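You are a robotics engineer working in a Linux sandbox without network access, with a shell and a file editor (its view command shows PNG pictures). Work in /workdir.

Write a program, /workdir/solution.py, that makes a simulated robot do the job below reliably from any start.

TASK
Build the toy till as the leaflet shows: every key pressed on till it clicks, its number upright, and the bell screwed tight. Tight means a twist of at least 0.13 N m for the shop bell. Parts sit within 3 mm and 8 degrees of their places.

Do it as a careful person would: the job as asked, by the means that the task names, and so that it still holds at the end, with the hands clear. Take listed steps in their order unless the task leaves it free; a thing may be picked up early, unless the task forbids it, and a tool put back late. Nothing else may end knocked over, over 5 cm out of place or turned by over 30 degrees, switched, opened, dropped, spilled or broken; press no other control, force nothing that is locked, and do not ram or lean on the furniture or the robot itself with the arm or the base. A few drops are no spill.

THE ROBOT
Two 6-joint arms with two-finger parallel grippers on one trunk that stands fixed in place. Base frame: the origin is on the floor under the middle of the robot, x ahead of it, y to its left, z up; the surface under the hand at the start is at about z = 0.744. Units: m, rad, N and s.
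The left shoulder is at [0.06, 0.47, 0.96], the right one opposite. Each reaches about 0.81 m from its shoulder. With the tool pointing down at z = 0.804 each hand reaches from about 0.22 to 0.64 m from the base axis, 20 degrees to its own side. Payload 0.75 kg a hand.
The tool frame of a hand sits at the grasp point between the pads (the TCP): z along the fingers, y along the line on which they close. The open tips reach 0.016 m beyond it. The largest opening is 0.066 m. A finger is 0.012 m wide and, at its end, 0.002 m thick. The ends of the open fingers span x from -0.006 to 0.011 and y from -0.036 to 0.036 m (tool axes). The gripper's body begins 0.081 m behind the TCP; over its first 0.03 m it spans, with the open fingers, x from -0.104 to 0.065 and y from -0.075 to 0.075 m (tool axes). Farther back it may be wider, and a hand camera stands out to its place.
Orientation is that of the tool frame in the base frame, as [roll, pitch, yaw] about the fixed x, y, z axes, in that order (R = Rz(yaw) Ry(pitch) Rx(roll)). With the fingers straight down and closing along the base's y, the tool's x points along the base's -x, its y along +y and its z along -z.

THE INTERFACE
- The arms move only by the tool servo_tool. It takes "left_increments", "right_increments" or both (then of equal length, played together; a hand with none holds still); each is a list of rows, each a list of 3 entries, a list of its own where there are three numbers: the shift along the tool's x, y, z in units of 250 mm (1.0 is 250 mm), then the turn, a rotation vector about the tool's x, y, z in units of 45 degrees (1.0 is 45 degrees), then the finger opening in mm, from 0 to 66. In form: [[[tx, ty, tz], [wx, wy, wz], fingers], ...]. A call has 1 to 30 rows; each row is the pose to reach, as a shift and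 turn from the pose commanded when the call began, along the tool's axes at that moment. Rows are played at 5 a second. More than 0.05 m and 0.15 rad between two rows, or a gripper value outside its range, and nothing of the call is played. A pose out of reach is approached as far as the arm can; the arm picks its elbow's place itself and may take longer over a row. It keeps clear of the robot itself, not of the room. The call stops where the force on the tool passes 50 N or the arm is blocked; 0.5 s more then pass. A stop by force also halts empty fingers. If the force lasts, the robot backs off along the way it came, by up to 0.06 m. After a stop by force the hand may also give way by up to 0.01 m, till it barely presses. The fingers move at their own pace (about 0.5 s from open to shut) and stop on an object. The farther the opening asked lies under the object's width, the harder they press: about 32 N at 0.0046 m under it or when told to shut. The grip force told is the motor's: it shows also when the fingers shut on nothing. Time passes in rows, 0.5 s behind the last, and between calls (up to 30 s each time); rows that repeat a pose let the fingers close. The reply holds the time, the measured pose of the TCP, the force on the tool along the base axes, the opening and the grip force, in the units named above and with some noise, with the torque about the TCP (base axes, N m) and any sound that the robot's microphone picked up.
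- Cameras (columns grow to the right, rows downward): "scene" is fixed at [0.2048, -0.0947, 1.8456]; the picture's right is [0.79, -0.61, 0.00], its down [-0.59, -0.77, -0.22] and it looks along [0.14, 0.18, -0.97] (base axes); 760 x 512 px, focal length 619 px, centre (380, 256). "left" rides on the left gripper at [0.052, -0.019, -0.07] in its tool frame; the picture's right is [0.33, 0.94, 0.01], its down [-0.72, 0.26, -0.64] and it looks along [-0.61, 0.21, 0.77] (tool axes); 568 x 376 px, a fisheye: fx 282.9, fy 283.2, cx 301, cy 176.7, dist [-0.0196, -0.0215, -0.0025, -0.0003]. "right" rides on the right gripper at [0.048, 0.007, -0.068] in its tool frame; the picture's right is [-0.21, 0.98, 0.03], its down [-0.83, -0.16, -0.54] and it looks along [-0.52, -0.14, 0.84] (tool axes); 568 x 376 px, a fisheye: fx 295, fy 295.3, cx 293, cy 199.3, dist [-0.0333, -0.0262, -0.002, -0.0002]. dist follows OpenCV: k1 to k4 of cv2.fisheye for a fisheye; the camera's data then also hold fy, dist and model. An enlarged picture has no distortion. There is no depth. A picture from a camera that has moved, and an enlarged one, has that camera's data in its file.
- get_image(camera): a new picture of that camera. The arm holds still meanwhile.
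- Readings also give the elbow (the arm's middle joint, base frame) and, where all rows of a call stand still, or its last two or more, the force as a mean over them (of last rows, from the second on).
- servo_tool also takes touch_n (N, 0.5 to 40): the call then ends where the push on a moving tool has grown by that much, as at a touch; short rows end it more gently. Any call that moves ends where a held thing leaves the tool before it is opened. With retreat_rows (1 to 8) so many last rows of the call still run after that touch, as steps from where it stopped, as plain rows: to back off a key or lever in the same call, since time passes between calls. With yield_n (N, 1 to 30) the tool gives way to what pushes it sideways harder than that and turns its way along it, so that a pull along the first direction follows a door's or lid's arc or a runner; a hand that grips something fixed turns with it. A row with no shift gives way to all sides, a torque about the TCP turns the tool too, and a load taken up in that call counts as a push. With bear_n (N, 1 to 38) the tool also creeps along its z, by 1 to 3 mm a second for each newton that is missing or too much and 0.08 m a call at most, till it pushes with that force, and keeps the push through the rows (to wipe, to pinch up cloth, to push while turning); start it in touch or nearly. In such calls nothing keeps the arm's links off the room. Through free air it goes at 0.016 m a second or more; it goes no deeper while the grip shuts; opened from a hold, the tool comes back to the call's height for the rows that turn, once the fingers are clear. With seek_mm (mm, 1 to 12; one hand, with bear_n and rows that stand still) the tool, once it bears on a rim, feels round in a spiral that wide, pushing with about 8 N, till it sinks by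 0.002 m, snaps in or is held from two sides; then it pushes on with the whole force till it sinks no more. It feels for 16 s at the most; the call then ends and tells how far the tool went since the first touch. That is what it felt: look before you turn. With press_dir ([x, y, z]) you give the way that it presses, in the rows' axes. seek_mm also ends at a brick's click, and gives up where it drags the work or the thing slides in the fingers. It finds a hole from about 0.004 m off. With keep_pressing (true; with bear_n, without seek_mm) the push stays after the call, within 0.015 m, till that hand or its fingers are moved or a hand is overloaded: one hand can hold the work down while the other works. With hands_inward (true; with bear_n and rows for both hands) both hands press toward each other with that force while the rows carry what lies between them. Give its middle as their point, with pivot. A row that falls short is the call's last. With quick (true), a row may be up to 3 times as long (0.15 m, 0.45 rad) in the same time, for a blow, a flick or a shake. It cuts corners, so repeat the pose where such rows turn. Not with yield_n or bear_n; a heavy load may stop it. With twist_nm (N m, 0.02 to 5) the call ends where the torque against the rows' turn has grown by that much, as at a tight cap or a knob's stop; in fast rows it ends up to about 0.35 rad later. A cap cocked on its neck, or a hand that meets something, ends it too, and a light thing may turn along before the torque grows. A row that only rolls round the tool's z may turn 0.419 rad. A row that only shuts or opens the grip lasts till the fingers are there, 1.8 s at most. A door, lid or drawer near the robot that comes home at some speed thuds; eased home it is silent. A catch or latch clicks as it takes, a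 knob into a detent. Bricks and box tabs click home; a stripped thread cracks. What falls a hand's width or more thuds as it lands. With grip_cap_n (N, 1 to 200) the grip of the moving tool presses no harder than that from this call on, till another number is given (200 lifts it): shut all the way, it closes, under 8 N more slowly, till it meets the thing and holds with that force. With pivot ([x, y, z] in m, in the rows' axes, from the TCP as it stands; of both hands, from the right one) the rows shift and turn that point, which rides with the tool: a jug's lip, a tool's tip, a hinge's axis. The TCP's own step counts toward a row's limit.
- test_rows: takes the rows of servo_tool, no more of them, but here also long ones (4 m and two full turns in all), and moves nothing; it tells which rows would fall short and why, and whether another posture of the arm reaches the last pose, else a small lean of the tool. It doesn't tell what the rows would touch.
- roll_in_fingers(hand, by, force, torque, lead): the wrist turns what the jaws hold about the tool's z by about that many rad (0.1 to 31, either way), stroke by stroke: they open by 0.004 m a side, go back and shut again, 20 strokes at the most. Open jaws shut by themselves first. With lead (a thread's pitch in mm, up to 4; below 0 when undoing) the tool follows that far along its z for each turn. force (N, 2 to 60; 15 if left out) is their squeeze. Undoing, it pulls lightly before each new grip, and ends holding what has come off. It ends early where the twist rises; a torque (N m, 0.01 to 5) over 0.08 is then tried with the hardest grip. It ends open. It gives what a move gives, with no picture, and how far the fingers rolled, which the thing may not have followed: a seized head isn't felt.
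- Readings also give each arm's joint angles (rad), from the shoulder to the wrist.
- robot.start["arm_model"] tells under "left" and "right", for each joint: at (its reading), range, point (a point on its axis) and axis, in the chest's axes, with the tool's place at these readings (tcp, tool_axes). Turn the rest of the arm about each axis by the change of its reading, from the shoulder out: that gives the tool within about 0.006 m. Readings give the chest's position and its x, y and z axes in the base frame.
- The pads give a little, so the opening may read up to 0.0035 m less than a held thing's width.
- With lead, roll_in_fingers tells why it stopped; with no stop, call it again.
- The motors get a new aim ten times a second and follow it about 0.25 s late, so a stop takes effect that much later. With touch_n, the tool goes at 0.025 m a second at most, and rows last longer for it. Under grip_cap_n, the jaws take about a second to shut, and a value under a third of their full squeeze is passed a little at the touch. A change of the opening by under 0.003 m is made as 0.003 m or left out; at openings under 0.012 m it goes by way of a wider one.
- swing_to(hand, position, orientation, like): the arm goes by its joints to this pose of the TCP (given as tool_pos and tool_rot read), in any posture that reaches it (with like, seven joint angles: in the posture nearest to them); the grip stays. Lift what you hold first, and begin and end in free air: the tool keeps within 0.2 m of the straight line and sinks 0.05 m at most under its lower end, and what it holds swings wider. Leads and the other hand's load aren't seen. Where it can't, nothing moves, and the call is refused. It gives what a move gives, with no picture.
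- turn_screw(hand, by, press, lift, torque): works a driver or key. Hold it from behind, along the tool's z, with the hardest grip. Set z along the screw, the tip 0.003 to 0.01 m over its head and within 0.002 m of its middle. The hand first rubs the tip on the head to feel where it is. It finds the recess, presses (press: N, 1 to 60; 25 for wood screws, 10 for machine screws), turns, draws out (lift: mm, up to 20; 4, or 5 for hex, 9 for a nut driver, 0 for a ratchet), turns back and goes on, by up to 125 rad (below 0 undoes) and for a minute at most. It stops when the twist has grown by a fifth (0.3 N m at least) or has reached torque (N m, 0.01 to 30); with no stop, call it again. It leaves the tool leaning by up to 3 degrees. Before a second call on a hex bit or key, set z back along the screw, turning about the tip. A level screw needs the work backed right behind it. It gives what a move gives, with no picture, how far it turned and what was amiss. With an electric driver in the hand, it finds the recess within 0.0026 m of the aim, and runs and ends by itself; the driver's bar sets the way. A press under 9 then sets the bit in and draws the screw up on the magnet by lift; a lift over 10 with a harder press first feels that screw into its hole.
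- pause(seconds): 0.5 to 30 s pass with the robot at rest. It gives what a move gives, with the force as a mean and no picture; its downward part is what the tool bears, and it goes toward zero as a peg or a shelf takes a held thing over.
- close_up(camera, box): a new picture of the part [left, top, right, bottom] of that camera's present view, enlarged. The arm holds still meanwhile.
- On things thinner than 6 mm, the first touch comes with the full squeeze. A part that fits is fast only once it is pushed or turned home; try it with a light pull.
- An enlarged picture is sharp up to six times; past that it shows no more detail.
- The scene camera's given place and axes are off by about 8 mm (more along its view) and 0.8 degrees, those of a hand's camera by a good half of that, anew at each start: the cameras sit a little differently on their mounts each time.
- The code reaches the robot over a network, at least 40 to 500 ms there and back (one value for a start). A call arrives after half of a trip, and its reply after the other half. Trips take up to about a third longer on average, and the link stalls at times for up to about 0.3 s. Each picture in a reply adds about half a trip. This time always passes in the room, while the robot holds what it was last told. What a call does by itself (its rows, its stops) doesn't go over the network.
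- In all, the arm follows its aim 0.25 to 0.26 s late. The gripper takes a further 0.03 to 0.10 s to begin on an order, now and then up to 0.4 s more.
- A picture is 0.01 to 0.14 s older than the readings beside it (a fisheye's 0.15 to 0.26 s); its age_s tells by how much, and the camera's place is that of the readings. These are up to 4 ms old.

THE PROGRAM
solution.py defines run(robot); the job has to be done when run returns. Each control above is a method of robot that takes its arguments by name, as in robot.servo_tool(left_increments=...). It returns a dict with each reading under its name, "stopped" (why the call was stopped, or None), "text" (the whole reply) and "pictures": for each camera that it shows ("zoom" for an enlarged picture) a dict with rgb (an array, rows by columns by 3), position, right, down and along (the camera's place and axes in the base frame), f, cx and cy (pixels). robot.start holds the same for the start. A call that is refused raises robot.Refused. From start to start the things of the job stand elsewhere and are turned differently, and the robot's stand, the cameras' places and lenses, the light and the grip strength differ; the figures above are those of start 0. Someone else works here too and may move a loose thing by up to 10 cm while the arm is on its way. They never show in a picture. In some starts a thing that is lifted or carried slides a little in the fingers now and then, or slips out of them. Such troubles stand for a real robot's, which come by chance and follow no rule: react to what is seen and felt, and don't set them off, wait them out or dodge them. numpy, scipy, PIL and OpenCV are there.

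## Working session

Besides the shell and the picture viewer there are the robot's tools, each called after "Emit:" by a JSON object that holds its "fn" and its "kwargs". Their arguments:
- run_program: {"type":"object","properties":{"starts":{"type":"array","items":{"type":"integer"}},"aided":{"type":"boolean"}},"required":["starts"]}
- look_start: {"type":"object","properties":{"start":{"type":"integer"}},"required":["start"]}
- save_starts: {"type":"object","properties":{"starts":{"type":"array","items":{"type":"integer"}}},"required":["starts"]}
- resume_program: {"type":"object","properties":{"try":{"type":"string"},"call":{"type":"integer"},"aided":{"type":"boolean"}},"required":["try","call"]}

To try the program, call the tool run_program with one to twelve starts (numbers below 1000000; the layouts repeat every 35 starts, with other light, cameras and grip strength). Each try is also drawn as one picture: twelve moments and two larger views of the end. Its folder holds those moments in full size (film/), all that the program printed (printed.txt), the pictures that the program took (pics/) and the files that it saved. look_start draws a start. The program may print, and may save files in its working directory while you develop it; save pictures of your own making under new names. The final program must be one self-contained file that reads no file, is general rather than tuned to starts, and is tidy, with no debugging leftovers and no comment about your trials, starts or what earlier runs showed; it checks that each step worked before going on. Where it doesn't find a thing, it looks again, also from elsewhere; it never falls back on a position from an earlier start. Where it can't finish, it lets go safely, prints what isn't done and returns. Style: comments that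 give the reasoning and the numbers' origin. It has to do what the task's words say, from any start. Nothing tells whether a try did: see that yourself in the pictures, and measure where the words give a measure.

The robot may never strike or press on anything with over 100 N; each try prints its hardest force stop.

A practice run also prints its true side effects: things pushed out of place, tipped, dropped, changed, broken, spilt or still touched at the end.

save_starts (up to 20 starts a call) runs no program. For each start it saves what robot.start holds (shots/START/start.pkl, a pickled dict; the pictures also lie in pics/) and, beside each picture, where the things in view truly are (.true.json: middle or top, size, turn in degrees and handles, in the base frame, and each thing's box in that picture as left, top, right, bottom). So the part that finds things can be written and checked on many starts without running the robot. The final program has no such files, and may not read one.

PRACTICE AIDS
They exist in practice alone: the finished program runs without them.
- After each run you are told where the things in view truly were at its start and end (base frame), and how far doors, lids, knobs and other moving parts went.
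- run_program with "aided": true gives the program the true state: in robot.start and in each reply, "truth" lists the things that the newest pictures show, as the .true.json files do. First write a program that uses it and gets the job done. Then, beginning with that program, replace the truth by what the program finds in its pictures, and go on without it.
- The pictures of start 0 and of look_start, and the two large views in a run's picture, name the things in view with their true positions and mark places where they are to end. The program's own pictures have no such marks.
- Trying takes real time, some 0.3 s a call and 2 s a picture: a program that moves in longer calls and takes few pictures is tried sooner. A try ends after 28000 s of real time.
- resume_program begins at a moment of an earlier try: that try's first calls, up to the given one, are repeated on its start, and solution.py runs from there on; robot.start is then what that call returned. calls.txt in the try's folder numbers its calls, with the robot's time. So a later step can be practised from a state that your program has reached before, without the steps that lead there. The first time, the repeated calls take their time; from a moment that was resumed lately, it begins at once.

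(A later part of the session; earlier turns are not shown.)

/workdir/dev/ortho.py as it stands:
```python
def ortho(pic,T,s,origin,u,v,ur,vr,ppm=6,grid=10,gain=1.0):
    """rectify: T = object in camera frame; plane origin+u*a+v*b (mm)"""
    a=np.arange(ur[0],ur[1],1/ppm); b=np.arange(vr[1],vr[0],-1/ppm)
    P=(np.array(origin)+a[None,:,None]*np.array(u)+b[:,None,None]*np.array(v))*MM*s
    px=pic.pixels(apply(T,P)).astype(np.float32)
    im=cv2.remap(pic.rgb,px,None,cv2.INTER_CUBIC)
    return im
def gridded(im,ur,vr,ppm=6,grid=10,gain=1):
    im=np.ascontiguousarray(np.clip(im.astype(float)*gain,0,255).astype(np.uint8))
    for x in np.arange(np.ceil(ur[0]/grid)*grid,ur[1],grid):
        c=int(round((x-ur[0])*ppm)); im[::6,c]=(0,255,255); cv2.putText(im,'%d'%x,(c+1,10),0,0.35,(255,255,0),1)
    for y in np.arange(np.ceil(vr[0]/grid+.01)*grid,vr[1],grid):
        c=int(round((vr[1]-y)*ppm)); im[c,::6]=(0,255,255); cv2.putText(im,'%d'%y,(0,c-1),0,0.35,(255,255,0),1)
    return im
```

```bash
cd /workdir && cat src/i_hand.py
```

```text
# ---------------------------------------------------------------- taking and setting down

HOVER = 0.05                                         # over a grasp; the post's top is 36 mm over the fingertips
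CARRY = 0.045                                        # a part is carried this high, which clears all others but the post
WEIGHTS = {"till": 5.0, "drawer": 1.5}               # N, by the arm's sag under them; the other parts weigh next to nothing


class Handler(Planner):
    """Takes parts up and sets them down, looking before and after."""

    def see_again(self, arm, part):
        """Looks whether a part still lies as it did, within a few mm, and notes how it lies now."""
        was, rack = part.pose, self.parts["rack"]
        if part.on is rack:
            pic = arm.look(apply(rack.pose, rack.points * [1.2, 1.8, 3]))
            others = self.hiding(pic, [rack] + [coin for coin in self.pieces if coin.on is rack])
            T, share = settle_lying(pic, rack, rack.pose, others, 8 * MM)
            if share > 0.6:
                self.put(rack, T)
            score, T = next(((s, P) for coin, s, P in coins_in_rack(pic, self.parts, T, others) if coin is part), (0, None))
        else:
            pic = arm.look_at(apply(was, part.middle), part.radius + 0.02)
            others = self.hiding(pic, [part])
            # Where a side is as bright as the table, the outline may settle beside the part; then nearer guesses are tried.
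            score, T = -1, None
            for x, y, reach in np.array([(0, 0, 8), (0, 0, 1), (2, 0, 1), (-2, 0, 1), (0, 2, 1), (0, -2, 1)]) * MM:
                if score < SURE:
                    fit = settle_lying(pic, part, shifted(was, [x, y, 0]), others, reach, self.astray(part))
                    score, T = max((score, T), judge(pic, part, *fit, others, True), key=lambda verdict: verdict[0])
        note("see_again", part.name, score, T if T is None else step_to(was, T) * 1e3)
        if score == 0:
            self.find(part, was[:3, 3])
            track = np.vstack([apply(P, 1.2 * part.points) for P in (was, part.pose)])      # it may have shoved others on its way
            for other in self.pieces:
                if other is not part and other.on is None and other.pose is not None and overlap(track, apply(other.pose, other.points)):
                    self.find(other, other.pose[:3, 3])
            return False
        part.pose, part.score = T, max(score, part.score)
        return np.all(np.abs(step_to(was, T)) < [6 * MM] * 3 + [0.15] * 3)

    def check_on(self, part):
        arm = self.nearest_arm(part.pose[:3, 3])
        if self.view_from(arm, part.pose[:3, 3], 0.24):
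            self.see_again(arm, part)

    def see_till(self, arm, reach=8 * MM):
        """Measures the till from where the hand is."""
        till = self.till
        pic = arm.look(apply(till.pose, TILL[0].points * self.scale * 1.15))
        others = self.hiding(pic, [till, *self.seated]) + self.in_hand(arm)
        solids, level = self.built(pic), levelled(till.pose, till.pose[2, 3])
        T, share = settle(pic, solids, level, others, reach)
        if share < 0.75:
            T, share = max((T, share), settle(pic, solids, level, others, 0.025), key=lambda f: f[1])
        note("see_till", share, step_to(till.pose, T) * 1e3)
        if share < (0.5 if norm((T - level)[:3, 3]) < 3 * MM else 0.6):
            raise Trouble("the till is not seen where it was")
        self.put(till, T)

    @staticmethod
    def in_hand(arm):
        return [(arm.part.solids, inv(arm.chain.mount) @ arm.held)] if arm.part else []

    def see_held(self, arm):
        """Measures how the part sits in the fingers, and tells whether it was seen there.

        It is taken to slide, and to swivel only if nothing else fits: given that freedom, an outline settles on a bevel's inner edges.
        It can't lean toward a flat pad. One view tells that lean only to a degree, which would be enough to jam the drawer.
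        """
        part, mount = arm.part, arm.chain.mount
        if not arm.holding:
            raise Trouble(f"the {part} has slipped out of the fingers")
        if part.name == "bell":                      # it mirrors the fingers, and shows no outline between them
            return False
        pic = arm.look(apply(arm.tool @ arm.held, part.middle + (part.points - part.middle) * (1 + 0.012 / part.radius)))
        ray = unit((apply(arm.held, part.middle) - mount[:3, 3]) * [1, 0, 1])
        others = pic.fingers + [(self.till.solids, inv(pic.pose) @ self.till.pose)] * (part.name == "drawer")

        def fitted(reach, depth, swivel=0, solids=part.solids):
            held = pose(FINGERTIP / 2 + depth * ray, Ry(swivel * DEG)) @ pose(-FINGERTIP / 2) @ arm.held
            prior = belief([4 * MM, 0.2 * MM, 2 * MM, 0.0003, 0.1 if swivel else 0.003, 0.005], held)
            rough = fit_shape(pic, solids, inv(mount) @ held, prior, reach, others, reach / 14)
            fit = fit_shape(pic, solids, rough.T, prior, MM, others, 0.2 * MM)
            return Fit(fit.T, fit.share / (0.8 if part.name == "drawer" else 1))         # a fifth of its rims don't stand out, yellow on yellow

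        best = fitted(4 * MM, 0)
        # Where a key's side mirrors the ground, its groove passes for its lower edge and it seems too far off. Its cap alone then fits.
        if best.share < 0.9 and part.name in STEMS:
            cap = Solid(part.colour, np.maximum(part.points / MM, [-np.inf, -np.inf, GROOVE * part.scale]))
            rival = fitted(4 * MM, 0, solids=[cap])
            best = rival if rival.share > best.share + 0.05 and rival.T[2, 3] < best.T[2, 3] + MM else best
        if best.share < 0.85:                        # it may have slid farther; that has to fit clearly better
            rival = max(fitted(3 * MM, -3 * MM), fitted(3 * MM, 3 * MM), fitted(9 * MM, 0), key=lambda f: f.share)
            best = rival if rival.share > max(best.share + 0.12, 0.8) else best
        if best.share < 0.7:
            rival = max((fitted(6 * MM, 0, swivel) for swivel in (-25, -10, 10, 25)), key=lambda f: f.share)
            best = rival if rival.share > 0.92 else best
        note("see_held", part.name, best.share, arm.gap * 1e3, best.share and step_to(np.eye(4), mount @ best.T @ inv(arm.held)) * 1e3)
        if best.share > np.interp(norm((mount @ best.T - arm.held)[:3, 3]), [2 * MM, 12 * MM], [0.55, 0.85]):     # a long slide needs good proof
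            arm.held = mount @ best.T
        return best.share > 0.7

    @staticmethod
    def steer(arm, T, within, way=Z, tries=3):
        """Trims the tool till the fingertips are near where T has them, and tells how near; along way, a third counts.

        Each order lands about 1 mm off at random, so this is a matter of trying again.
        """
        for k in range(tries + 1):
            miss = apply(T, FINGERTIP) - apply(arm.tool, FINGERTIP)
            off = norm(miss - 2 / 3 * (miss @ way) * way)
            if off < within or k == tries:
                note("steer", k, miss * 1e3)
                return off
            arm.trim(T)

    def take(self, arm, part, width, tool, squarely=True):
        """From the hover over a part: down, with the fingers as wide as its neighbours allow, and grip.

        The pads give up to 3.5 mm. A wider gap than the part means that it is askew, which will do on the way to a stopover.
        """
        ways = width + 2 * LEEWAY * np.array([2.4, 2, 1.5, 1])
        free = self.crowding(arm, np.array([tool] * 3), ways[:3] + 4 * MM, self.obstacles(part)[:1]) == 0
        arm.grip(ways[np.argmax([*free, True])])
        part.tried.append(tool)
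        arm.check(arm.line(raised(tool, 0.5 * MM), 0.08))
        if self.steer(arm, tool, 2 * MM, tool[:3, 1]) > 6 * MM:
            raise Trouble(f"the fingers don't get down beside the {part}")
        arm.check(arm.grip(0, 2))
        note("grip", part.name, arm.gap * 1e3, width * 1e3, arm.reply[arm.hand + "_grip_force"])
        if not -min(4.5 * MM, 0.7 * width) < arm.gap - width < (2.5 if squarely else 6) * MM:
            raise Trouble(f"the fingers shut to {arm.gap / MM:.1f} mm on the {part}")
        part.tried.pop()
        grasps = (part.twins[:, None] @ part.grasps).reshape(-1, 4, 4)
        found = inv(part.pose) @ arm.tool
        grasp = grasps[np.argmin(np.sum((grasps - found) ** 2 * [1, 1, 1, 1e3], (1, 2)))]
        arm.part, arm.held = part, inv(nudge(grasp, step_to(grasp, found) * [1, 0, 1, 0, 1, 0]))
        arm.span, arm.origin, arm.load = arm.gap, part.pose, WEIGHTS.get(part.name, 0.0)
        part.pose = part.on = None

    def let_go(self, arm, T, leeway=LEEWAY):
        """Opens the fingers a little, with the part at rest at pose T, and draws the hand up.

        A light part can cling to a pad. Shutting the fingers over it tells; then it is pressed down and let go again.
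        """
        part, tool, arm.load = arm.part, arm.tool, 0.0
        for rider in self.seated if part is self.till else ():
            rider.pose = T @ rider.place
        for _ in range(3):
            arm.grip(arm.span + 2 * leeway + MM, 2)
            part.pose, arm.part = T, None
            arm.rise(HOVER, 0.1)
            arm.grip(0)
            if arm.gap < 2 * MM:
                return arm.check(arm.grip(OPEN))
            part.pose, arm.part = None, part
            arm.check(arm.line(raised(tool, -2 * MM), 0.04, learn=False))
        part.on = None
        raise Trouble(f"the {part} clings to the fingers")

    def tool_for(self, arm, T, seating=False):
        """The tool's pose that has the held part at pose T, or at a twin of it."""
        cost, tools = self.holds(arm, arm.part, T[None], self.obstacles(arm.part, 10.0), seating,
                                 (inv(arm.held)[None], np.array([arm.gap])))
        if np.isinf(cost[0, 0]):
            raise Trouble(f"the {arm.part} has turned in the fingers")
        return tools[0, 0]

    def set_down(self, arm, T):
        """Lays the held part at pose T, unless the camera sees or the hand feels that something has been put there."""
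        part = arm.part
        self.travel(arm, raised(self.tool_for(arm, T), CARRY))
        self.see_held(arm)
        ground = np.vstack([np.r_[T[:2, 3], self.table] + circle(share * (part.radius + 0.012), 0) for share in (0.3, 0.7, 1)])
        view = Overview(arm.look_at(ground.mean(0), part.radius + 0.06), self.table)
        coloured = (view.tints != GREY) & ~view.covered(self.hiding(view.pic, ()) + self.in_hand(arm), 4)
        note("set_down", view.shows(coloured, ground).mean())
        if T is arm.origin or view.shows(coloured, ground).mean() < 0.08:
            arm.load = 0.0                           # the table is to bear it
            arm.line(self.tool_for(arm, T), 0.05, learn=False)
            note("down", (arm.tool @ arm.held - T)[:3, 3] * 1e3)
            if T is arm.origin or (arm.tool @ arm.held - T)[2, 3] < 7 * MM:
                return self.let_go(arm, T)
        self.floor = stamp(np.uint8(self.floor), ground, 0) > 0
        raise Trouble(f"something lies where the {part} was to be set down")

    def put_aside(self, arm):
        """Lays the held part on free table: back where it lay; else upright if the hand can; else as it hangs in the fingers."""
        part, grasp = arm.part, (inv(arm.held)[None], np.array([arm.gap]))
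        obstacles = self.obstacles(part, 10.0)
        vacant = self.heights()[cells_of(apply(arm.origin, edge_points(part.solids[:1])))].max() < self.table + 5 * MM
        for R in [None] * bool(vacant and part.name not in SLOTS) + [part.rests[0][0][:3, :3], (arm.tool @ arm.held)[:3, :3]]:
            poses = arm.origin[None] if R is None else self.lying(part, R)
            cost = self.holds(arm, part, poses, obstacles, grasps=grasp)[0][:, 0] if len(poses) else [np.inf]
            if np.min(cost) < 10:
                return self.set_down(arm, arm.origin if R is None else poses[np.argmin(cost)])
        self.set_down(arm, arm.origin)

    def shove(self, part, arm, tool, shift):
        """Pushes a part into the open, and finds where it has got to."""
        note("shove", part.name, arm.hand, tool, shift * 1e3)
        arm.opening = 0.0
        self.travel(arm, raised(tool, HOVER))
        arm.check(arm.line(tool, 0.05))
        self.steer(arm, tool, 1.5 * MM, unit(shift))
        arm.check(arm.line(shifted(tool, shift), 0.03, learn=False))
        arm.rise(HOVER)
        self.find(part, part.pose[:3, 3] + shift)

    def fetch(self, part, park=False):
        """Gets the part into a hand that can seat it; or, to park it, onto free table.

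        A part that has not moved, yet doesn't show from two sides close by, is taken as it was measured from farther off.
        """
        unseen = 0
        for _ in range(8):
            try:
                arm, width, tool, stopover = self.plan(part, park)
            except Trouble:
                shove = self.best_shove(part)
                if shove is None:
                    raise
                self.shove(part, *shove)
                continue
            was, arm.opening = part.pose, OPEN
            self.travel(arm, raised(tool, HOVER))
            if unseen > 1 or self.see_again(arm, part):
                self.take(arm, part, width, part.pose @ inv(was) @ tool, stopover is None)
                arm.rise(CARRY)
                self.see_held(arm)
                if stopover is not None:
                    self.set_down(arm, stopover)
                if stopover is None or park:
                    return arm
                unseen = 0
            elif norm((part.pose - was)[:3, 3]) < 6 * MM:
                part.tried.append(tool)
                unseen += 1
        raise Trouble(f"the {part} could not be taken")

    def in_the_way(self, part):
        """Whether a part lies on the till's site; or on its way there, unless it can't be moved and the till must go over it."""
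        points = apply(part.pose, part.points)
        return overlap(self.footprint(self.site, 0.01, part), points) or overlap(self.swept(), points) and self.movable(part)

    def clear_site(self):
        """Parks what lies on the till's site or close behind it; then makes sure that nothing near it has been moved onto it meanwhile."""
        def to_park(part):
            return self.in_the_way(part) or part not in parked and self.shielded(part, self.site[None])[0] and self.movable(part)

        parked = []
        for _ in range(3):
            for part in filter(to_park, sorted(self.loose, key=lambda p: -p.pose[1, 3])):
                self.fetch(part, park=True)
                parked.append(part)
            for part in sorted(self.loose, key=lambda p: p.pose[1, 3]):
                if overlap(self.footprint(self.site, 0.1), apply(part.pose, part.points)):
                    self.check_on(part)
            if not any(map(to_park, self.loose)):
                return
        raise Trouble("the till's site can't be cleared")

    def routes_to(self, site):
        """The till's poses on the way to a site, straight or bowed to a side. It turns late, when it is clear of its neighbours."""
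        start = self.till.pose
        shift, angle = (site - start)[:3, 3], yaw_of(site @ inv(start))
        for bow in (0, 0.02, -0.02, 0.04, -0.04, 0.06, -0.06):
            yield np.array([pose(start[:3, 3] + s * shift + bow * np.sin(np.pi * s) * Y, Rz(s * s * angle) @ start[:3, :3])
                            for s in np.linspace(0, 1, 13)])

    def carries(self, arm, route, obstacles):
        """For each grasp, the costs of carrying the till from the start of a route to each of its poses, and from each to its end."""
        till = self.till
        tips = till.grasps[:, :3, 3] + till.grasps[:, :3, :3] @ FINGERTIP
        cost, tools = self.holds(arm, till, route, obstacles)
        cost += 30 * norm(tips[:, :2] * (1 - np.abs(till.grasps[:, :2, 1])))             # off its middle, it would swivel between the pads
        # A stretched arm barely lifts the till. Leaning the tool brings the wrist, 0.2 m behind it, nearer the shoulder.
        cost += (np.maximum(norm(tools[..., :2, 3] - 0.2 * tools[..., :2, 2] - arm.chain.shoulder[:2]) - 0.48, 0) / 0.04) ** 2
        for part in self.seated:                     # a stem that bears its key is no longer free
            cost[:, norm(tips[:, :2] - part.place[:2, 3]) < 0.012] = np.inf
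        some = np.isfinite(cost).any(0)
        own = [(cv2.dilate(self.heights(self.loose), disc(2 * MM)), np.inf)]              # a leaning hand may meet the till itself
        cost[:, some] += self.crowding(arm, till.pose @ till.grasps[some], till.widths[some] + 4 * LEEWAY, own)
        angles = arm.chain.ik_many((route[:, None] @ till.grasps).reshape(-1, 4, 4))[0].reshape(*cost.shape, 6)
        breaks = np.cumsum(np.isinf(cost) | (np.abs(np.diff(angles, axis=0, prepend=angles[:1])).max(2) > 0.7), 0)
        return np.where(breaks == 0, cost[0] + cost, np.inf), np.where(breaks == breaks[-1], cost + cost[-1], np.inf)

    def till_move(self, sites, prices):
        """Settles on one of these sites and on the route there, on which the till may be set down once for a fresh grasp.

        Gives the first leg: the arm, its grasp's number, and the till's poses.
        """
        till, obstacles, arms, least = self.till, self.obstacles(self.till), list(self.arms.values()), np.inf
        fixed = np.maximum(self.heights([till, *self.seated, *filter(self.movable, self.loose)]), self.clutter) > self.table + MM
        no_room = fixed | ~self.floor
        ground = np.vstack([share * edge_points(till.solids[:1]) for share in np.linspace(0.2, 1.1, 7)])
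        for site, price in zip(sites, prices):
            if price >= least:
                break
            route = min(self.routes_to(site), key=lambda poses: sum(fixed[cells_of(apply(T, ground))].sum() for T in poses[2:]))
            there, onward = np.stack([self.carries(arm, route, obstacles) for arm in arms], 1)
            stops = [np.inf if no_room[cells_of(apply(T, ground))].any() else 2 * REGRASP for T in route[1:-1]]
            totals = price + there + np.r_[np.inf, stops + onward.min((0, 2))[1:-1], 0][:, None]
            if totals.min() < least:
                a, stop, k = np.unravel_index(totals.argmin(), totals.shape)
                least, self.site, self.route = totals.min(), site, route
        if np.isinf(least):                          # another site is chosen; but once building has begun, it goes on where the till stands
            self.site, self.route = till.pose if self.seated else None, [till.pose]
            raise Trouble("no hand can carry the till")
        note("till_move", least, arms[a].hand, till.grasps[k], self.site, stop)
        return arms[a], k, self.route[:stop + 1]

    def carry_till(self, arm, k, route):
        """Carries the till along a route by a key's stem."""
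        till = self.till
        grasp, arm.opening = till.grasps[k], OPEN
        self.travel(arm, raised(till.pose @ grasp, HOVER))
        self.see_till(arm)
        # It is carried low, in case it slips, and lifted higher only if it has to pass over something.
        passed = np.any([stamp(np.zeros(GRID, np.uint8), apply(T, 1.03 * till.points), 1) for T in route[1:]], 0)
        lift = np.clip(np.maximum(self.heights([till, *self.seated]), self.clutter)[passed].max() - self.table + 0.025, 0.035, 0.085)
        way = [arm.near(raised(T @ grasp, min(lift, 0.03 + 0.015 * n))) for n, T in enumerate(route)]
        self.take(arm, till, till.widths[k], till.pose @ grasp)
        # So loaded, the joints' friction alone can read as enough force for a stop; then the way is taken up again.
        for _ in range(4):
            if not arm.follow([way[:1], way], 0.05) or not arm.holding:
                break
            way = way[np.argmin(norm(way - arm.angles)):]
        arm.load = 0.0
        if not arm.holding or norm((arm.tool - route[-1] @ grasp)[:2, 3]) > 0.03:
            raise Trouble("the till could not be carried to its site")
        arm.check(arm.line(route[-1] @ grasp, 0.04, learn=False))
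        self.let_go(arm, route[-1])
        self.see_till(arm, 0.02)

    @property
    def strayed(self):
        """How far the till is off its site, as a share of what the choice of the site allows for."""
        step = step_to(self.site, self.till.pose)
        return max(norm(step[:2]) / STRAY, abs(step[5]) / STRAY_TURN)

    def bring_till(self):
        """Clears a site that both hands reach, and brings the till there."""
        if self.site is None:
            self.till_move(*self.sites())
        for _ in range(3):
            leg = self.till_move([self.site], [0])
            self.clear_site()
            checkpoint(self, "parked")
            self.carry_till(*leg)
            if self.strayed < 0.7:
                self.route = [self.till.pose]
                return
        raise Trouble("the till has not come to its site")

    def recover(self):
        """After a trouble: empties the hands, draws them up, and finds out anew where the things near them are."""
        spot = self.arms[self.busy].tool[:3, 3]
        for arm in sorted(self.arms.values(), key=lambda a: a.hand != self.busy):
            if arm.part is self.till:
                T, arm.load = levelled(arm.tool @ arm.held, self.table), 0.0
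                if arm.holding:
                    arm.follow([[arm.near(T @ inv(arm.held))]], 0.04, False)
                self.let_go(arm, T)
            elif arm.holding:
                arm.part.tried.append(arm.tool)
                self.withdraw(arm)
                self.see_held(arm)
                self.put_aside(arm)
            elif arm.hand == self.busy:
                arm.part, arm.load = None, 0.0
                arm.grip(max(arm.opening, arm.gap + LEEWAY))
                arm.rise(HOVER * (arm.tool[2, 3] < self.table + 0.2))
        self.find_till_again()
        for part in self.pieces:
            if part.pose is None or part.on is None and part.score < LIKELY:
                self.find(part, spot)
            elif part.on is None and norm((part.pose[:3, 3] - spot)[:2]) < part.radius + 0.13:
                self.check_on(part)

    def withdraw(self, arm):
        """Draws the held part out of its seat, if it is in it."""
        x, y, z = (inv(self.seat_of(arm.part)) @ arm.tool @ arm.held)[:3, 3]
        if arm.part.name == "drawer" and abs(x) < 0.02 and y > -0.07 and z < 0.01:
            arm.check(arm.line(shifted(arm.tool, (-0.075 - y) * self.till.pose[:3, 1]), 0.04, learn=False))
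        arm.rise(0.03)
```

```bash
cd /workdir && cat src/j_build.py
```

```text
# ---------------------------------------------------------------- building

# How far (mm) each part goes from its first touch to where the hand leaves it.
DEPTHS = {**dict.fromkeys(STEMS, 10.2), **dict.fromkeys(SLOTS, 11.5), "drawer": 49.3, "bell": 7.6, "roll": 25, "post": 13, "display": 15.5}
# Aims (mm along and across the pads) for one attempt after another. Most seats guide a part in from 1.7 mm off, and
# how it sits is least sure along the pads. A round coin finds its own way along its slot, but has only 1 mm across it.
AIMS = [(0, 0), (0, 0), (2, 0), (-2, 0), (0, 1.5), (0, -1.5), (4, 0), (-4, 0)]
COIN_AIMS = [(0, across) for across in (0, 1, -1, 2, -2, 0.5, -0.5, 1.5, -1.5, 3, -3)]
PUSH_FITS = (*STEMS, "post", "display")
PRESSES = (10, 18, 27, 36)                           # N; push fits need up to 32
HOME = 1.6 * MM                                      # a part that stands out less is in place: about half of the 3 mm allowed
WOUND = -2.7                                         # a stroke on the bell turns the wrist from here to the opposite angle
TIGHT = 0.13                                         # N m, the twist asked for
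BEARING = 7                                          # N on the bell, more than the till's weight; without it, the till turns along
DOME = lathed("brown", [(17.3 * np.cos(a), 5.5 + 9.3 * np.sin(a)) for a in np.linspace(0, 1.4, 6)])


class Builder(Handler):
    """The leaflet's steps."""

    @property
    def mishaps(self):
        """What can end a step: a failed check, a refused move, or a picture that leaves a fit nothing to work on."""
        return Trouble, self.robot.Refused, ValueError, cv2.error

    def way_out(self, part):
        return self.till.pose[:3, :3] @ (-Y if part.name == "drawer" else Z)

    def standing_out(self, arm):
        """How far the held part is out of its seat."""
        return (arm.tool @ arm.held - self.seat_of(arm.part))[:3, 3] @ self.way_out(arm.part)

    def entered(self, arm):
        """Whether the held part is far enough in to stay: half way; or, as the roll's forks are open, all but 5 mm."""
        return self.standing_out(arm) < (5 if arm.part.name == "roll" else DEPTHS[arm.part.name] / 2) * MM * self.scale

    def seat_tool(self, arm, out=0.0):
        """The tool's pose with the held part so far out of its seat."""
        return shifted(self.tool_for(arm, self.seat_of(arm.part), True), out * self.way_out(arm.part))

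    def line_up(self, arm, depth, offset):
        """Brings the held part to 3 mm over its seat, measuring both with the one camera."""
        self.see_till(arm)
        self.see_held(arm)
        arm.check(arm.line(shifted(self.seat_tool(arm, depth + 3.5 * MM), offset), 0.05))
        self.see_till(arm, 2 * MM)
        self.steer(arm, shifted(self.seat_tool(arm, depth + 3 * MM), offset), 0.9 * MM, Z, 4)

    def slide_in(self, arm, force):
        """Moves the held part into its seat and presses with this force. Tells how far it still stands out."""
        arm.check(arm.line(self.seat_tool(arm), 0.02, push=-force * Z))
        note("slide_in", arm.part.name, force, inv(self.seat_of(arm.part)) @ arm.tool @ arm.held)
        return self.standing_out(arm)

    def feed_drawer(self, arm):
        """Feeds the held drawer in as one does by hand, since its play (1 mm to each side, 2.5 mm overhead) is finer than the arm's aim.

        One corner goes in first, well inside the opening and sinking till it is on the sill. That corner is laid
        against its wall, and the drawer swings straight about it. Where it catches, the camera sees the light till go along.
        """
        drawer, depth = arm.part, DEPTHS["drawer"] * self.scale
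        side = 1 if arm.near(self.seat_tool(arm))[5] > 0 else -1          # the way in which the wrist has room
        corner = np.array([75 * side, 56, 0]) * MM * self.scale

        def tool(aside, inward, up, yaw):
            R = Rz(side * yaw * DEG)
            return self.seat_of(drawer) @ pose(corner - R @ corner + np.array([side * aside, inward - depth, up]) * MM, R) @ inv(arm.held)

        def goes(speed, *stops):
            """Moves by these stops (mm and degrees), and tells how far in the first and the other corner then are."""
            for stop in stops:
                arm.check(arm.line(tool(*stop), speed, learn=False))
            self.see_till(arm, 0.012)
            self.see_held(arm)
            note("feed", inv(self.seat_of(drawer)) @ arm.tool @ arm.held)
            corners = corner * [[1, 1, 1], [-1, 1, 1]]
            return (apply(inv(self.seat_of(drawer)) @ arm.tool @ arm.held, corners) - corners)[:, 1] / MM + depth

        def shoved():
            return norm((self.till.pose - self.route[-1])[:2, 3]) > 0.04          # pushed any farther, the till may shove other things

        def slides(inward=10, up=0):
            """Pushes on by stages. A drawer that sticks turns the till and wedges itself; so it is eased back and straightened."""
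            for _ in range(5):
                aim = min(inward + 22, depth)
                inward = goes(0.025, (0, aim, up, 0)).mean()
                if inward > depth - 6:
                    return True
                if inward < aim - 6:
                    up = 1.2 - up
                    goes(0.02, (0, inward - 4, up, 0))
                if inward < 14 or shoved():
                    break
            return False

        if not drawer.tried and not self.see_held(arm):
            raise Trouble("the drawer sits askew in the fingers")
        self.travel(arm, tool(-4, -20, 3, 5))
        goes(0.03)
        for up in (2.5, 4, 0.5, 2.5):
            goes(0.03, (-4, -4, up, 5))
            self.steer(arm, tool(-4, -3, up, 5), 1.5 * MM, self.way_out(drawer))
            if goes(0.005, (-4, 3, up, 5), (-4, 8, -3, 5))[0] > 3 and goes(0.012, (4, 7, 0, 5), (4, 10, 0, 0))[1] > 3 and slides():
                return
            goes(0.04, (0, -6, 1, 2))
            if shoved():
                break
        raise Trouble("the drawer doesn't go into the till")

    def enter(self, arm):
        """Lowers the held part into its seat. Where it meets the rim, aims again, at last a little to each side."""
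        part = arm.part
        depth = DEPTHS[part.name] * MM * self.scale
        self.travel(arm, self.seat_tool(arm, depth + 0.022))
        for along, across in COIN_AIMS if part.name in SLOTS else AIMS:
            self.line_up(arm, depth, (along * np.cross(Z, arm.tool[:3, 1]) + across * arm.tool[:3, 1]) * MM)
            if depth / 2 < self.slide_in(arm, 2) < depth - 2 * MM:
                self.slide_in(arm, 8)
            if self.entered(arm):
                return
            arm.check(arm.line(raised(arm.tool, depth + 0.015 - self.standing_out(arm)), 0.05))
        raise Trouble(f"the {part} doesn't go into its seat")

    def place(self, part):
        """Takes a part to its seat, presses it in if it is a push fit, and lets go."""
        if part.name in ("drawer", "bell", *STEMS):  # later, no stem is free to carry the till by
            self.site = None if self.stranded(part) else self.site
            if self.site is None or self.strayed > 1:
                self.bring_till()
        if self.astray(part) and part.name not in SLOTS:           # how it leans isn't sure; on the table it rights itself
            self.fetch(part, park=True)
        arm = self.fetch(part)
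        checkpoint(self, "held " + part.name)
        arm.heard = ""
        (self.feed_drawer if part.name == "drawer" else self.enter)(arm)
        for force in PRESSES if part.name in PUSH_FITS else ():
            if "snap" in arm.heard or (self.slide_in(arm, force) < MM and part.name not in STEMS):
                break
        # A key that hasn't clicked may have slid up in the fingers instead of down its stem.
        if part.name in STEMS and "snap" not in arm.heard and not (self.see_held(arm) and abs(self.standing_out(arm)) < 4 * MM):
            raise Trouble(f"the {part} is not on its stem")
        part.on = self.till
        self.let_go(arm, self.seat_of(part), 3 * MM)
        part.clicked = "snap" in arm.heard           # a key that the fingers held askew clicks only as they open

    def proud(self, arm, part):
        """How far a part on the till stands out of its place, the one way in which its seat leaves it free; infinite if it isn't seen."""
        self.see_till(arm)
        place, way = self.till.pose @ part.place, self.way_out(part)
        pic = arm.look_at(apply(part.pose, part.middle), part.radius + 0.02)
        others, guesses = self.hiding(pic, [part]), [(part.solids, out) for out in (0, 3, 6, 10)]
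        if part.name == "bell":                      # its skirt mirrors the deck, so only the dome shows
            guesses = [([DOME.resized(self.scale)], out) for out in (0, 2, 4, 6, 8)]
        if part.name == "drawer":                    # and of a drawer that is nearly shut, only the knob
            knob = [solid.moved(np.eye(4), solid.look == "blue") for solid in part.solids]
            guesses = [(knob, out) for out in range(0, 80, 4)] + [(part.solids, out) for out in range(40, 104, 4)]
        tilt = 0.003 if part.name in STEMS else 0.02
        spread = 4 * MM * np.abs(way @ place[:3, :3]) + 0.3 * MM + X * 1.5 * MM * (part.name in ("roll", "drawer"))
        fit = max((fit_shape(pic, solids, inv(pic.pose) @ shifted(place, out * MM * way), belief([*spread, tilt, tilt, 0.03]),
                             0.7 * MM, others, 0.3 * MM) for solids, out in guesses), key=lambda f: f.share)
        note("proud", part.name, fit.share, inv(place) @ pic.pose @ fit.T)
        if fit.share < 0.7 or part.name in STEMS and norm((pic.pose @ fit.T - place)[:2, 3]) > 2 * MM:
            return np.inf
        part.pose = pic.pose @ fit.T
        return (part.pose - place)[:3, 3] @ way

    def measure(self, part):
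        """proud, from where the hand is or else from other sides; a doubtful case gets a second view."""
        outs = [self.proud(self.arms[self.busy], part)]
        for spin, side in ((0, 0), (70, 20), (-70, -20), (150, 0)):
            point = apply(part.pose, part.middle - Y * 0.06 * (part.name == "drawer"))
            arm = self.nearest_arm(point)
            if np.isfinite(outs).sum() < 1 + (HOME < min(outs) < 5 * HOME) and self.view_from(arm, point, 0.22, spin * DEG, side * DEG, 20 * DEG):
                outs.append(self.proud(arm, part))
        if np.isfinite(min(outs)) or part.clicked:   # where the camera fails, the click has to do
            return np.nan_to_num(min(outs), posinf=0)
        part.lose()
        raise Trouble(f"the {part} is not seen in its seat")

    def poke(self, part, point, poses):
        """The arm, and its tool's pose in the part's frame, that best has shut fingertips at a point of the part."""
        turned = [Rx(a * DEG) @ Ry(b * DEG) @ Rz(c * 90 * DEG) @ DOWN for a in range(-24, 33, 8) for b in range(-24, 25, 8) for c in range(4)]
        tools = np.array([pose(np.array(point) * MM * self.scale - R @ FINGERTIP, R) for R in turned])
        costs = np.array([self.holds(arm, part, np.array(poses), self.obstacles(part), True, (tools, np.full(len(tools), -LEEWAY)))[0].sum(0)
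                          for arm in self.arms.values()])
        k, best = np.unravel_index(costs.argmin(), costs.shape)
        note("poke", HANDS[k], costs.min(), tools[best])
        if np.isinf(costs.min()):
            raise Trouble(f"no hand reaches the {part}")
        arm = self.arms[HANDS[k]]
        return arm, inv(poses[0]) @ self.holds(arm, part, poses[0][None], [], True, (tools[best][None], np.zeros(1)))[1][0, 0]

    def push_home(self, part, force):
        """Pushes with shut fingertips: on the drawer's knob till the till itself gives way by some mm; else on the part's top."""
        drawer = part.name == "drawer"
        point = (0, -82, 12) if drawer else (0, 0, part.points[:, 2].max() / MM / self.scale)
        arm, tool = self.poke(part, point, [part.pose, self.till.pose @ part.place])
        before = 0.012 * self.way_out(part)
        arm.opening, arm.heard = OPEN, ""
        self.travel(arm, shifted(part.pose @ tool, before + 0.04 * Z))
        self.see_till(arm)
        arm.grip(0)
        arm.check(arm.line(shifted(part.pose @ tool, before), 0.06))
        home = self.till.pose @ part.place @ tool
        if drawer:
            arm.check(arm.line(shifted(home, -0.4 * before), 0.03, learn=False))
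        else:
            arm.check(arm.line(home, 0.02, push=-force * Z))
        arm.check(arm.line(shifted(arm.tool, before), 0.05))
        part.clicked |= "snap" in arm.heard
        arm.rise(HOVER)
        arm.grip(OPEN)

    @staticmethod
    def bear(arm, force):
        """Presses down with about this force from where the tool is; with 0, rests there. The wrist keeps its twist."""
        beyond = arm.beyond(-force * Z)
        aim = arm.q + arm.lead(arm.q, np.clip(beyond / 0.002, -1, 1)) + beyond
        arm.check(arm.play([np.r_[aim[:5], arm.aim[5]]] * 2))

    @staticmethod
    def twist(arm, by, step, **options):
        """Rolls the wrist clockwise, so much a row. Tells why it was stopped, if it was, and the twist then read."""
        stopped = arm.play([arm.aim + np.eye(6)[5] * angle for angle in np.r_[np.arange(step, by, step), by, by]], **options)
        return stopped, arm.reply[arm.hand + "_wrist_torque"][2]

    def stroke(self, arm, idle):
        """Turns the gripped bell through the wrist's range, noting the idle twists. Tells whether it met its seat."""
        self.bear(arm, BEARING)
        for _ in range(6):
            stopped, twist = self.twist(arm, -WOUND / 3, 0.1, twist_nm=0.12)
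            if stopped or twist > np.median(idle) + 0.12 or arm.gap < arm.span - 2.5 * MM:
                return True
            idle.append(twist)
        return False

    def tighten(self, arm, idle):
        """Twists the seated bell on by small steps. Tells the twist reached.

        At 20 N m a rad, a step adds 0.1 N m at the most. A reading is good to 0.04 N m, so the twist is taken
        well past the one asked for; where the pads slip before that, many readings are averaged.
        """
        self.bear(arm, BEARING)
        twists = [0.0] * 3
        while np.mean(twists[-4:]) < TIGHT + 0.07:
            if len(twists) > 100 or arm.gap < arm.span - 2.5 * MM:
                return np.mean(twists[-20:])
            twists.append(self.twist(arm, 0.005, 0.005)[1] - idle)
            note("tighten", [twists[-1] + idle], idle)
        return np.mean(twists[-4:])

    def screw_bell(self, bell):
        """Screws the bell down, stroke by stroke. The twist read while it runs freely is the wrist's own friction."""
        self.measure(bell)
        costs, tools = zip(*[self.holds(arm, bell, self.seat_of(bell)[None], [], True) for arm in self.arms.values()])
        k, _, best = np.unravel_index(np.argmin(costs), np.shape(costs))
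        if np.isinf(np.min(costs)):
            raise Trouble("no hand reaches the bell")
        arm, grasp, idle = self.arms[HANDS[k]], inv(self.seat_of(bell)) @ tools[k][0, best], [0.1]

        def wound_back(height):
            upright = levelled(self.till.pose @ bell.place, (self.till.pose @ bell.place)[2, 3] + height)
            return arm.chain.fk(np.r_[arm.near(upright @ grasp)[:5], WOUND])

        arm.opening = bell.widths[0] + 0.014
        self.travel(arm, wound_back(0.03))
        for _ in range(12):                          # the thread has four turns, which take five strokes
            height = self.proud(arm, bell)
            if np.isinf(height):
                raise Trouble("the bell is not seen on its stud")
            arm.check(arm.line(wound_back(height), 0.05))
            self.steer(arm, wound_back(height), 0.8 * MM)
            arm.check(arm.grip(0, 2))
            arm.span = bell.widths[0] - 2 * MM       # the pads give that much; a smaller gap means that they are slipping off
            twist = self.stroke(arm, idle) and self.tighten(arm, np.median(idle))
            self.bear(arm, 0)
            arm.grip(bell.widths[0] + 0.014, 2)
            if twist > TIGHT + 0.015:
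                arm.rise(HOVER)
                if self.measure(bell) > HOME:
                    raise Trouble("the bell binds before it is down")
                bell.clicked = True
                return print(f"bell: tightened with {twist:.2f} N m")
            if not arm.aim_known:
                arm.rise(0.03)
                self.travel(arm, wound_back(0.03))
            arm.check(arm.follow([[np.r_[arm.angles[:5], WOUND]]]))
        raise Trouble("the bell doesn't get tight")

    def fit(self, part):
        """One step of the leaflet, from whatever state an earlier attempt has left."""
        if part.on is not self.till:
            self.place(part)
        if part.name == "bell" and not part.clicked:
            self.screw_bell(part)
        home = HOME * (2 if part.name in (*SLOTS, "roll") else 1)         # these have play, which makes them seem higher
        for force in (*PRESSES[1:], None):
            out = self.measure(part)
            # A key's click tells more than the camera. Once a part has been pushed as hard as any needs,
            # a click that wasn't heard or 1 mm of error in the measure doesn't count.
            if (part.clicked if part.name in STEMS else out < home) or not force and out < home + MM * (part.name not in STEMS):
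                part.pose = self.till.pose @ part.place if part.name in PUSH_FITS else part.pose
                return
            if force:
                self.push_home(part, force if part.name in PUSH_FITS else 3)
        raise Trouble(f"the {part} stands out of its place")

    def inspect(self, part):
        point = apply(part.pose, part.middle - Y * 0.06 * (part.name == "drawer"))
        self.view_from(self.nearest_arm(point), point, 0.22, 0, 0, 20 * DEG)
        self.fit(part)

    def persist(self, step, *arguments):
        """Does a step; after a trouble, sorts things out and tries again, unless the troubles keep coming."""
        troubles = []
        while True:
            try:
                if troubles:
                    self.recover()
                return step(*arguments)
            except self.mishaps as trouble:
                note("TROUBLE", trouble, "" if isinstance(trouble, Trouble) else _tb.format_exc())
                troubles.append(str(trouble))
                if troubles.count(troubles[-1]) == 6 or len(troubles) == 14:
                    raise
                print(trouble)

    def build(self):
        self.measure_up()
        self.persist(self.survey)
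        self.persist(self.bring_till)
        for part in self.pieces:
            checkpoint(self, "before " + part.name)
            self.persist(self.fit, part)
            part.done = True
        checkpoint(self, "built")
        for part in self.pieces:                     # what has no catch may have been knocked since it went in
            if not part.clicked:
                part.done = False
                self.persist(self.inspect, part)
                part.done = True

    def retire(self):
        """Lays down what is still held, and folds both arms away."""
        for arm in sorted(self.arms.values(), key=lambda a: a.hand != self.busy):
            try:
                if arm.part:
                    self.recover()
                if arm.hand == self.busy:
                    arm.grip(max(arm.opening, arm.gap + LEEWAY))
                    self.travel(arm, arm.chain.fk(REST))
            except self.mishaps as trouble:
                print(trouble)


def run(robot):
    builder = Builder(robot)
    try:
        builder.build()
        print("The till is built.")
    except builder.mishaps as trouble:
        print(f"Stopped: {trouble}. Not done:", ", ".join(str(part) for part in builder.pieces if not part.done) or "all of it")
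    finally:
        builder.retire()
```

```bash
cd /workdir && cat dev/t_plan2.py; cat dev/common.py; cat /tmp/k2.py; echo ------; cat /tmp/k5.py
```

```text
src=open('/workdir/dev/t_tow.py').read(); exec(src[:src.index('for L,r in sorted')])
for L,r in sorted(runs)[int(sys.argv[1])::2]:
    c=cell_at(r); t0=time.time()
    S,C=c.sites(); note=lambda *a: a[0]=='till_move' and globals().update(TM=a) or a[0]=='plan' and globals().update(PL=a); arm,k,leg=c.till_move(S,C); P=c.loose
    msg=['%.0f/%.0f'%(C[0],TM[1]),len(leg),_fmt(c.site)[1:-6],'%.0fs'%(time.time()-t0),'park']
    for p in sorted(P,key=lambda p:-p.pose[1,3]):
        w=c.in_the_way(p); b=c.shielded(p,c.site[None])[0]
        if w or b and c.movable(p):
            try: at=p.pose[:2,3]; p.pose=c.plan(p,True)[3]; msg.append(p.name+('' if w else '*%s(%.1f)'%(_fmt(at),PL[3])))
            except Trouble as e: msg.append('!'+p.name)
    msg+=['| still']+[p.name for p in P if c.shielded(p,c.site[None])[0]]+['|']
    c.put(c.till,c.site); c.route=[c.site]
    for p in P:
        try:
            worst=0
            for i in range(5):
                a,w,tool,stop=c.plan(p); worst=max(worst,PL[3])
                if stop is None: break
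                p.pose=stop
            if i or worst>3: msg.append(f'{p.name}{"+"*i}'+'(%.0f)'%worst*int(worst>3))
        except Trouble as e: msg.append('!'+p.name)
        p.pose=c.till.pose@p.place; p.on=c.till
    print(L,*msg,flush=True)
import sys,time,glob; sys.path.insert(0,'/workdir/dev')
from ld import *
for f in sorted(glob.glob('/workdir/src/[a-y]_*.py'))+['/workdir/dev/ba.py']: exec(compile(open(f).read(),f,'exec'))
np.set_printoptions(precision=1,suppress=True,linewidth=200)
def fing(ch,gap): return [(FINGERS[s],inv(ch.mount)@pose([0,s*gap/2,0])) for s in(1,-1)]
def calpic(p,CH):
    h=p['cam']; c=CH[h]; q=c.ik_many(toolT(p['last'],h)[None])[0][0]
    pic=Picture(p,c.fk(q+c.offsets)@c.mount); pic.others=fing(c,p['last'][h+'_finger_gap']); return pic
exec(open('/workdir/dev/ortho.py').read())
def note(*a): pass
def stream(path):
    out=[]
    with open(path,'rb') as f:
        while True:
            try: out.append(pickle.load(f))
            except EOFError: return out
def looks(run,lo=0,hi=10**9):
    out=[]
    for d in stream(f'/workdir/runs/{run}/looks.pkl'):
        if not lo<=d['n']<=hi: continue
        rgb=cv2.imdecode(d['png'],1) if d['file'] is None else np.ascontiguousarray(cv2.imread(f"/workdir/runs/{run}/pics/{d['file']}")[...,::-1])
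        p=Picture(dict(rgb=rgb,f=d['f'],cx=d['centre'][0]+.5,cy=d['centre'][1]+.5),d['pose'],[(FINGERS[s],inv(d['mount'])@pose([0,s*d['gap']/2,0])) for s in(1,-1)])
        p.n,p.hand,p.q,p.gap,p.mount=d['n'],d['hand'],d['q'],d['gap'],d['mount']; out.append(p)
    return out
def start_of(run):
    st,d=pickle.load(open(sorted(glob.glob(f'/workdir/runs/{run}/cp/*.pkl'),key=lambda f:int(f.split('/')[-1][:-4]))[0],'rb'))
    for p in st['pictures'].values(): p['rgb']=np.zeros(p['shape'],np.uint8)
    return st,d[1]
import json
NAMES={'till body':'till','cash insert':'drawer','display post':'post','price display':'display','paper roll':'roll','gold play coin':'gold','silver play coin':'silver','brown play coin':'brown',**{f'number {w} key':str(i) for i,w in enumerate('zero one two three four five six seven eight nine'.split())}}
def truth(s,till):
    T={NAMES[t['name']]:pose([*t['centre'][:2],t['foot_top_z'][0]],Rz(t['yaw']*DEG)) for t in json.load(open(glob.glob(f'/workdir/shots/{s}/pics/*scene.true.json')[0]))['things']}
    return {k:till@inv(T['till'])@v for k,v in T.items()}
class D(dict): __getattr__=dict.get
def adjust(make,par,O,free=None,its=9,reach=.008):
    """O: [pic,guess,scale,others,prior]"""
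    for it in range(its):
        sl=(1.0 if it<its/3 else 0.5 if it<its*2/3 else 0.25)*MM; F=[]
        for pic,g,s,oth,pr in O:
            f=fit_shape(pic,[x.resized(s) for x in make(D(par))],g,pr,reach,oth,sl); f.guess,f.prior=g,pr; F.append(f)
        par,sd,r=bundle(lambda p:make(D(p)),par,free or list(par),[(o[0],f,o[2]) for o,f in zip(O,F) if f.share>.4],sig=0.7,slack=sl)
    print(round(r,2),' '.join(f'{k}={par[k]:.2f}({sd[k]:.2f})' for k in sd),np.round([f.share*100 for f in F]).astype(int))
    return par,F
_t=open('/workdir/dev/devtail.py').read(); _pk=pickle; _ST={}
exec(_t[_t.index('def _fmt'):_t.index('def note')]+_t[_t.index('def restore'):_t.index('_run=run')])
def cell_at(run,n=None,cls=None):
    class R: start={}
    fs=sorted(glob.glob(f'/workdir/runs/{run}/cp/*.pkl'),key=lambda f:int(f.split('/')[-1][:-4]))
    return restore(cls or globals().get('Builder') or globals().get('Handler') or globals().get('Planner') or Cell,R(),fs[n or 0] if not n or n<20 else f'/workdir/runs/{run}/cp/{n}.pkl')
def mapimg(c):
    im=np.zeros(GRID+(3,),np.uint8); im[c.floor]=(90,90,90); im[c.clutter>c.table+MM]=(150,100,40)
    h=c.heights(); im[h>c.table+MM]=(60,120,220)
    if getattr(c,'site',None) is not None: cv2.polylines(im,[cv2.convexHull(np.int32(np.stack(cells_of(c.footprint(c.site))[::-1],-1)))],True,(255,255,0))
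    im=np.ascontiguousarray(im[::-1,::-1])
    for p in c.parts.values():
        if p.pose is not None: i,j=cells_of(p.pose[:3,3]); cv2.putText(im,p.name[:3],(int(GRID[1]-j-3),int(GRID[0]-i+3)),0,0.35,(255,255,255))
    return im[60:430,130:770]
def rawpic(run,n):
    j=json.load(open(f'/workdir/runs/{run}/pics/{n:03d}_zoom.json')); j['rgb']=np.ascontiguousarray(cv2.imread(f'/workdir/runs/{run}/pics/{n:03d}_zoom.png')[...,::-1])
    R=np.c_[j['right'],j['down'],j['along']]; u,s,v=np.linalg.svd(R)
    return Picture(j,pose(j['position'],u@v))
src=open('/workdir/dev/t_tow.py').read(); exec(src[:src.index('for L,r in sorted')])
rng=np.random.default_rng(int(sys.argv[1])); cases=[]
for L,r in sorted(runs)[int(sys.argv[1])::2]:
    c=cell_at(r); t0=time.time()
    c.till_move(*c.sites()); P=c.loose; msg=[]
    for p in sorted(P,key=lambda p:-p.pose[1,3]):
        if c.in_the_way(p) or c.shielded(p,c.site[None])[0] and c.movable(p):
            try: p.pose=c.plan(p,True)[3]
            except Trouble as e: msg.append('!'+p.name)
    c.put(c.till,c.site); c.route=[c.site]; n=0
    for p in P:
        home=p.pose; seat=c.till.pose@p.place
        for k in range(6 if p.name!='drawer' else 0):
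            # 0-2: moved up to 10 cm; 3-5: dropped on the way
            if k<3:
                if p.name in SLOTS: continue
                a=rng.uniform(0,6.28); T=shifted(home,rng.uniform(.05,.1)*np.array([np.cos(a),np.sin(a),0]))
            else:
                xy=home[:2,3]+rng.uniform(0,1)*(seat-home)[:2,3]+rng.normal(0,.05,2)
                rest=p.rests[-1 if p.name in (*SLOTS,'post') else rng.integers(len(p.rests))][0]
                T=pose([*xy,c.table],Rz(rng.uniform(0,6.28)))@rest@p.lookalikes[rng.integers(len(p.lookalikes))]
            cells=cells_of(apply(T,edge_points(p.solids,4*MM)))
            if (np.maximum(c.heights([p]),c.clutter)[cells]>c.table+MM).any() or not c.floor[cells_of(T[:3,3])]: continue
            p.pose,on,p.on=T,p.on,None; n+=1
            if not np.isfinite(c.picks(p,c.obstacles(p))[0]).any():
                msg.append(f'{p.name}{"md"[k//3]}{_fmt(T[:2,3])}')
                cases.append((r,c.site,p.name,{q.name:(q.pose,q.on and q.on.name) for q in c.parts.values()}))
            p.pose,p.on=home,on
        p.pose=seat; p.on=c.till
    print(L,n,*msg,flush=True)
pickle.dump(cases,open(f'/tmp/cases{sys.argv[1]}.pkl','wb'))
------
exec(open('/workdir/dev/common.py').read())
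for r,site,name,st in pickle.load(open(f'/tmp/cases{sys.argv[1]}.pkl','rb')):
    c=cell_at(r); c.site,c.route=site,[site]
    for n,(T,on) in st.items(): c.parts[n].pose,c.parts[n].on=T,c.parts.get(on)
    p=c.parts[name]; t=time.time()
    if name not in ('bell',*STEMS): continue
    msg=[r,name,_fmt(p.pose),_fmt((inv(site)@p.pose)[:2,3]*1e3)]
    if c.stranded(p):
        try:
            arm,k,leg=c.till_move(*c.sites()); msg+=[_fmt(site),'->',_fmt(c.site),len(leg),[q.name for q in c.loose if c.in_the_way(q)]]
            c.put(c.till,c.site); c.route=[c.site]; c.plan(p); msg.append('OK')
        except Trouble as e: msg+=[e,'shove' if c.best_shove(p) else '']
    else: msg.append('shove' if c.best_shove(p) else 'none')
    print(*msg,'%.0fs'%(time.time()-t),flush=True)
```

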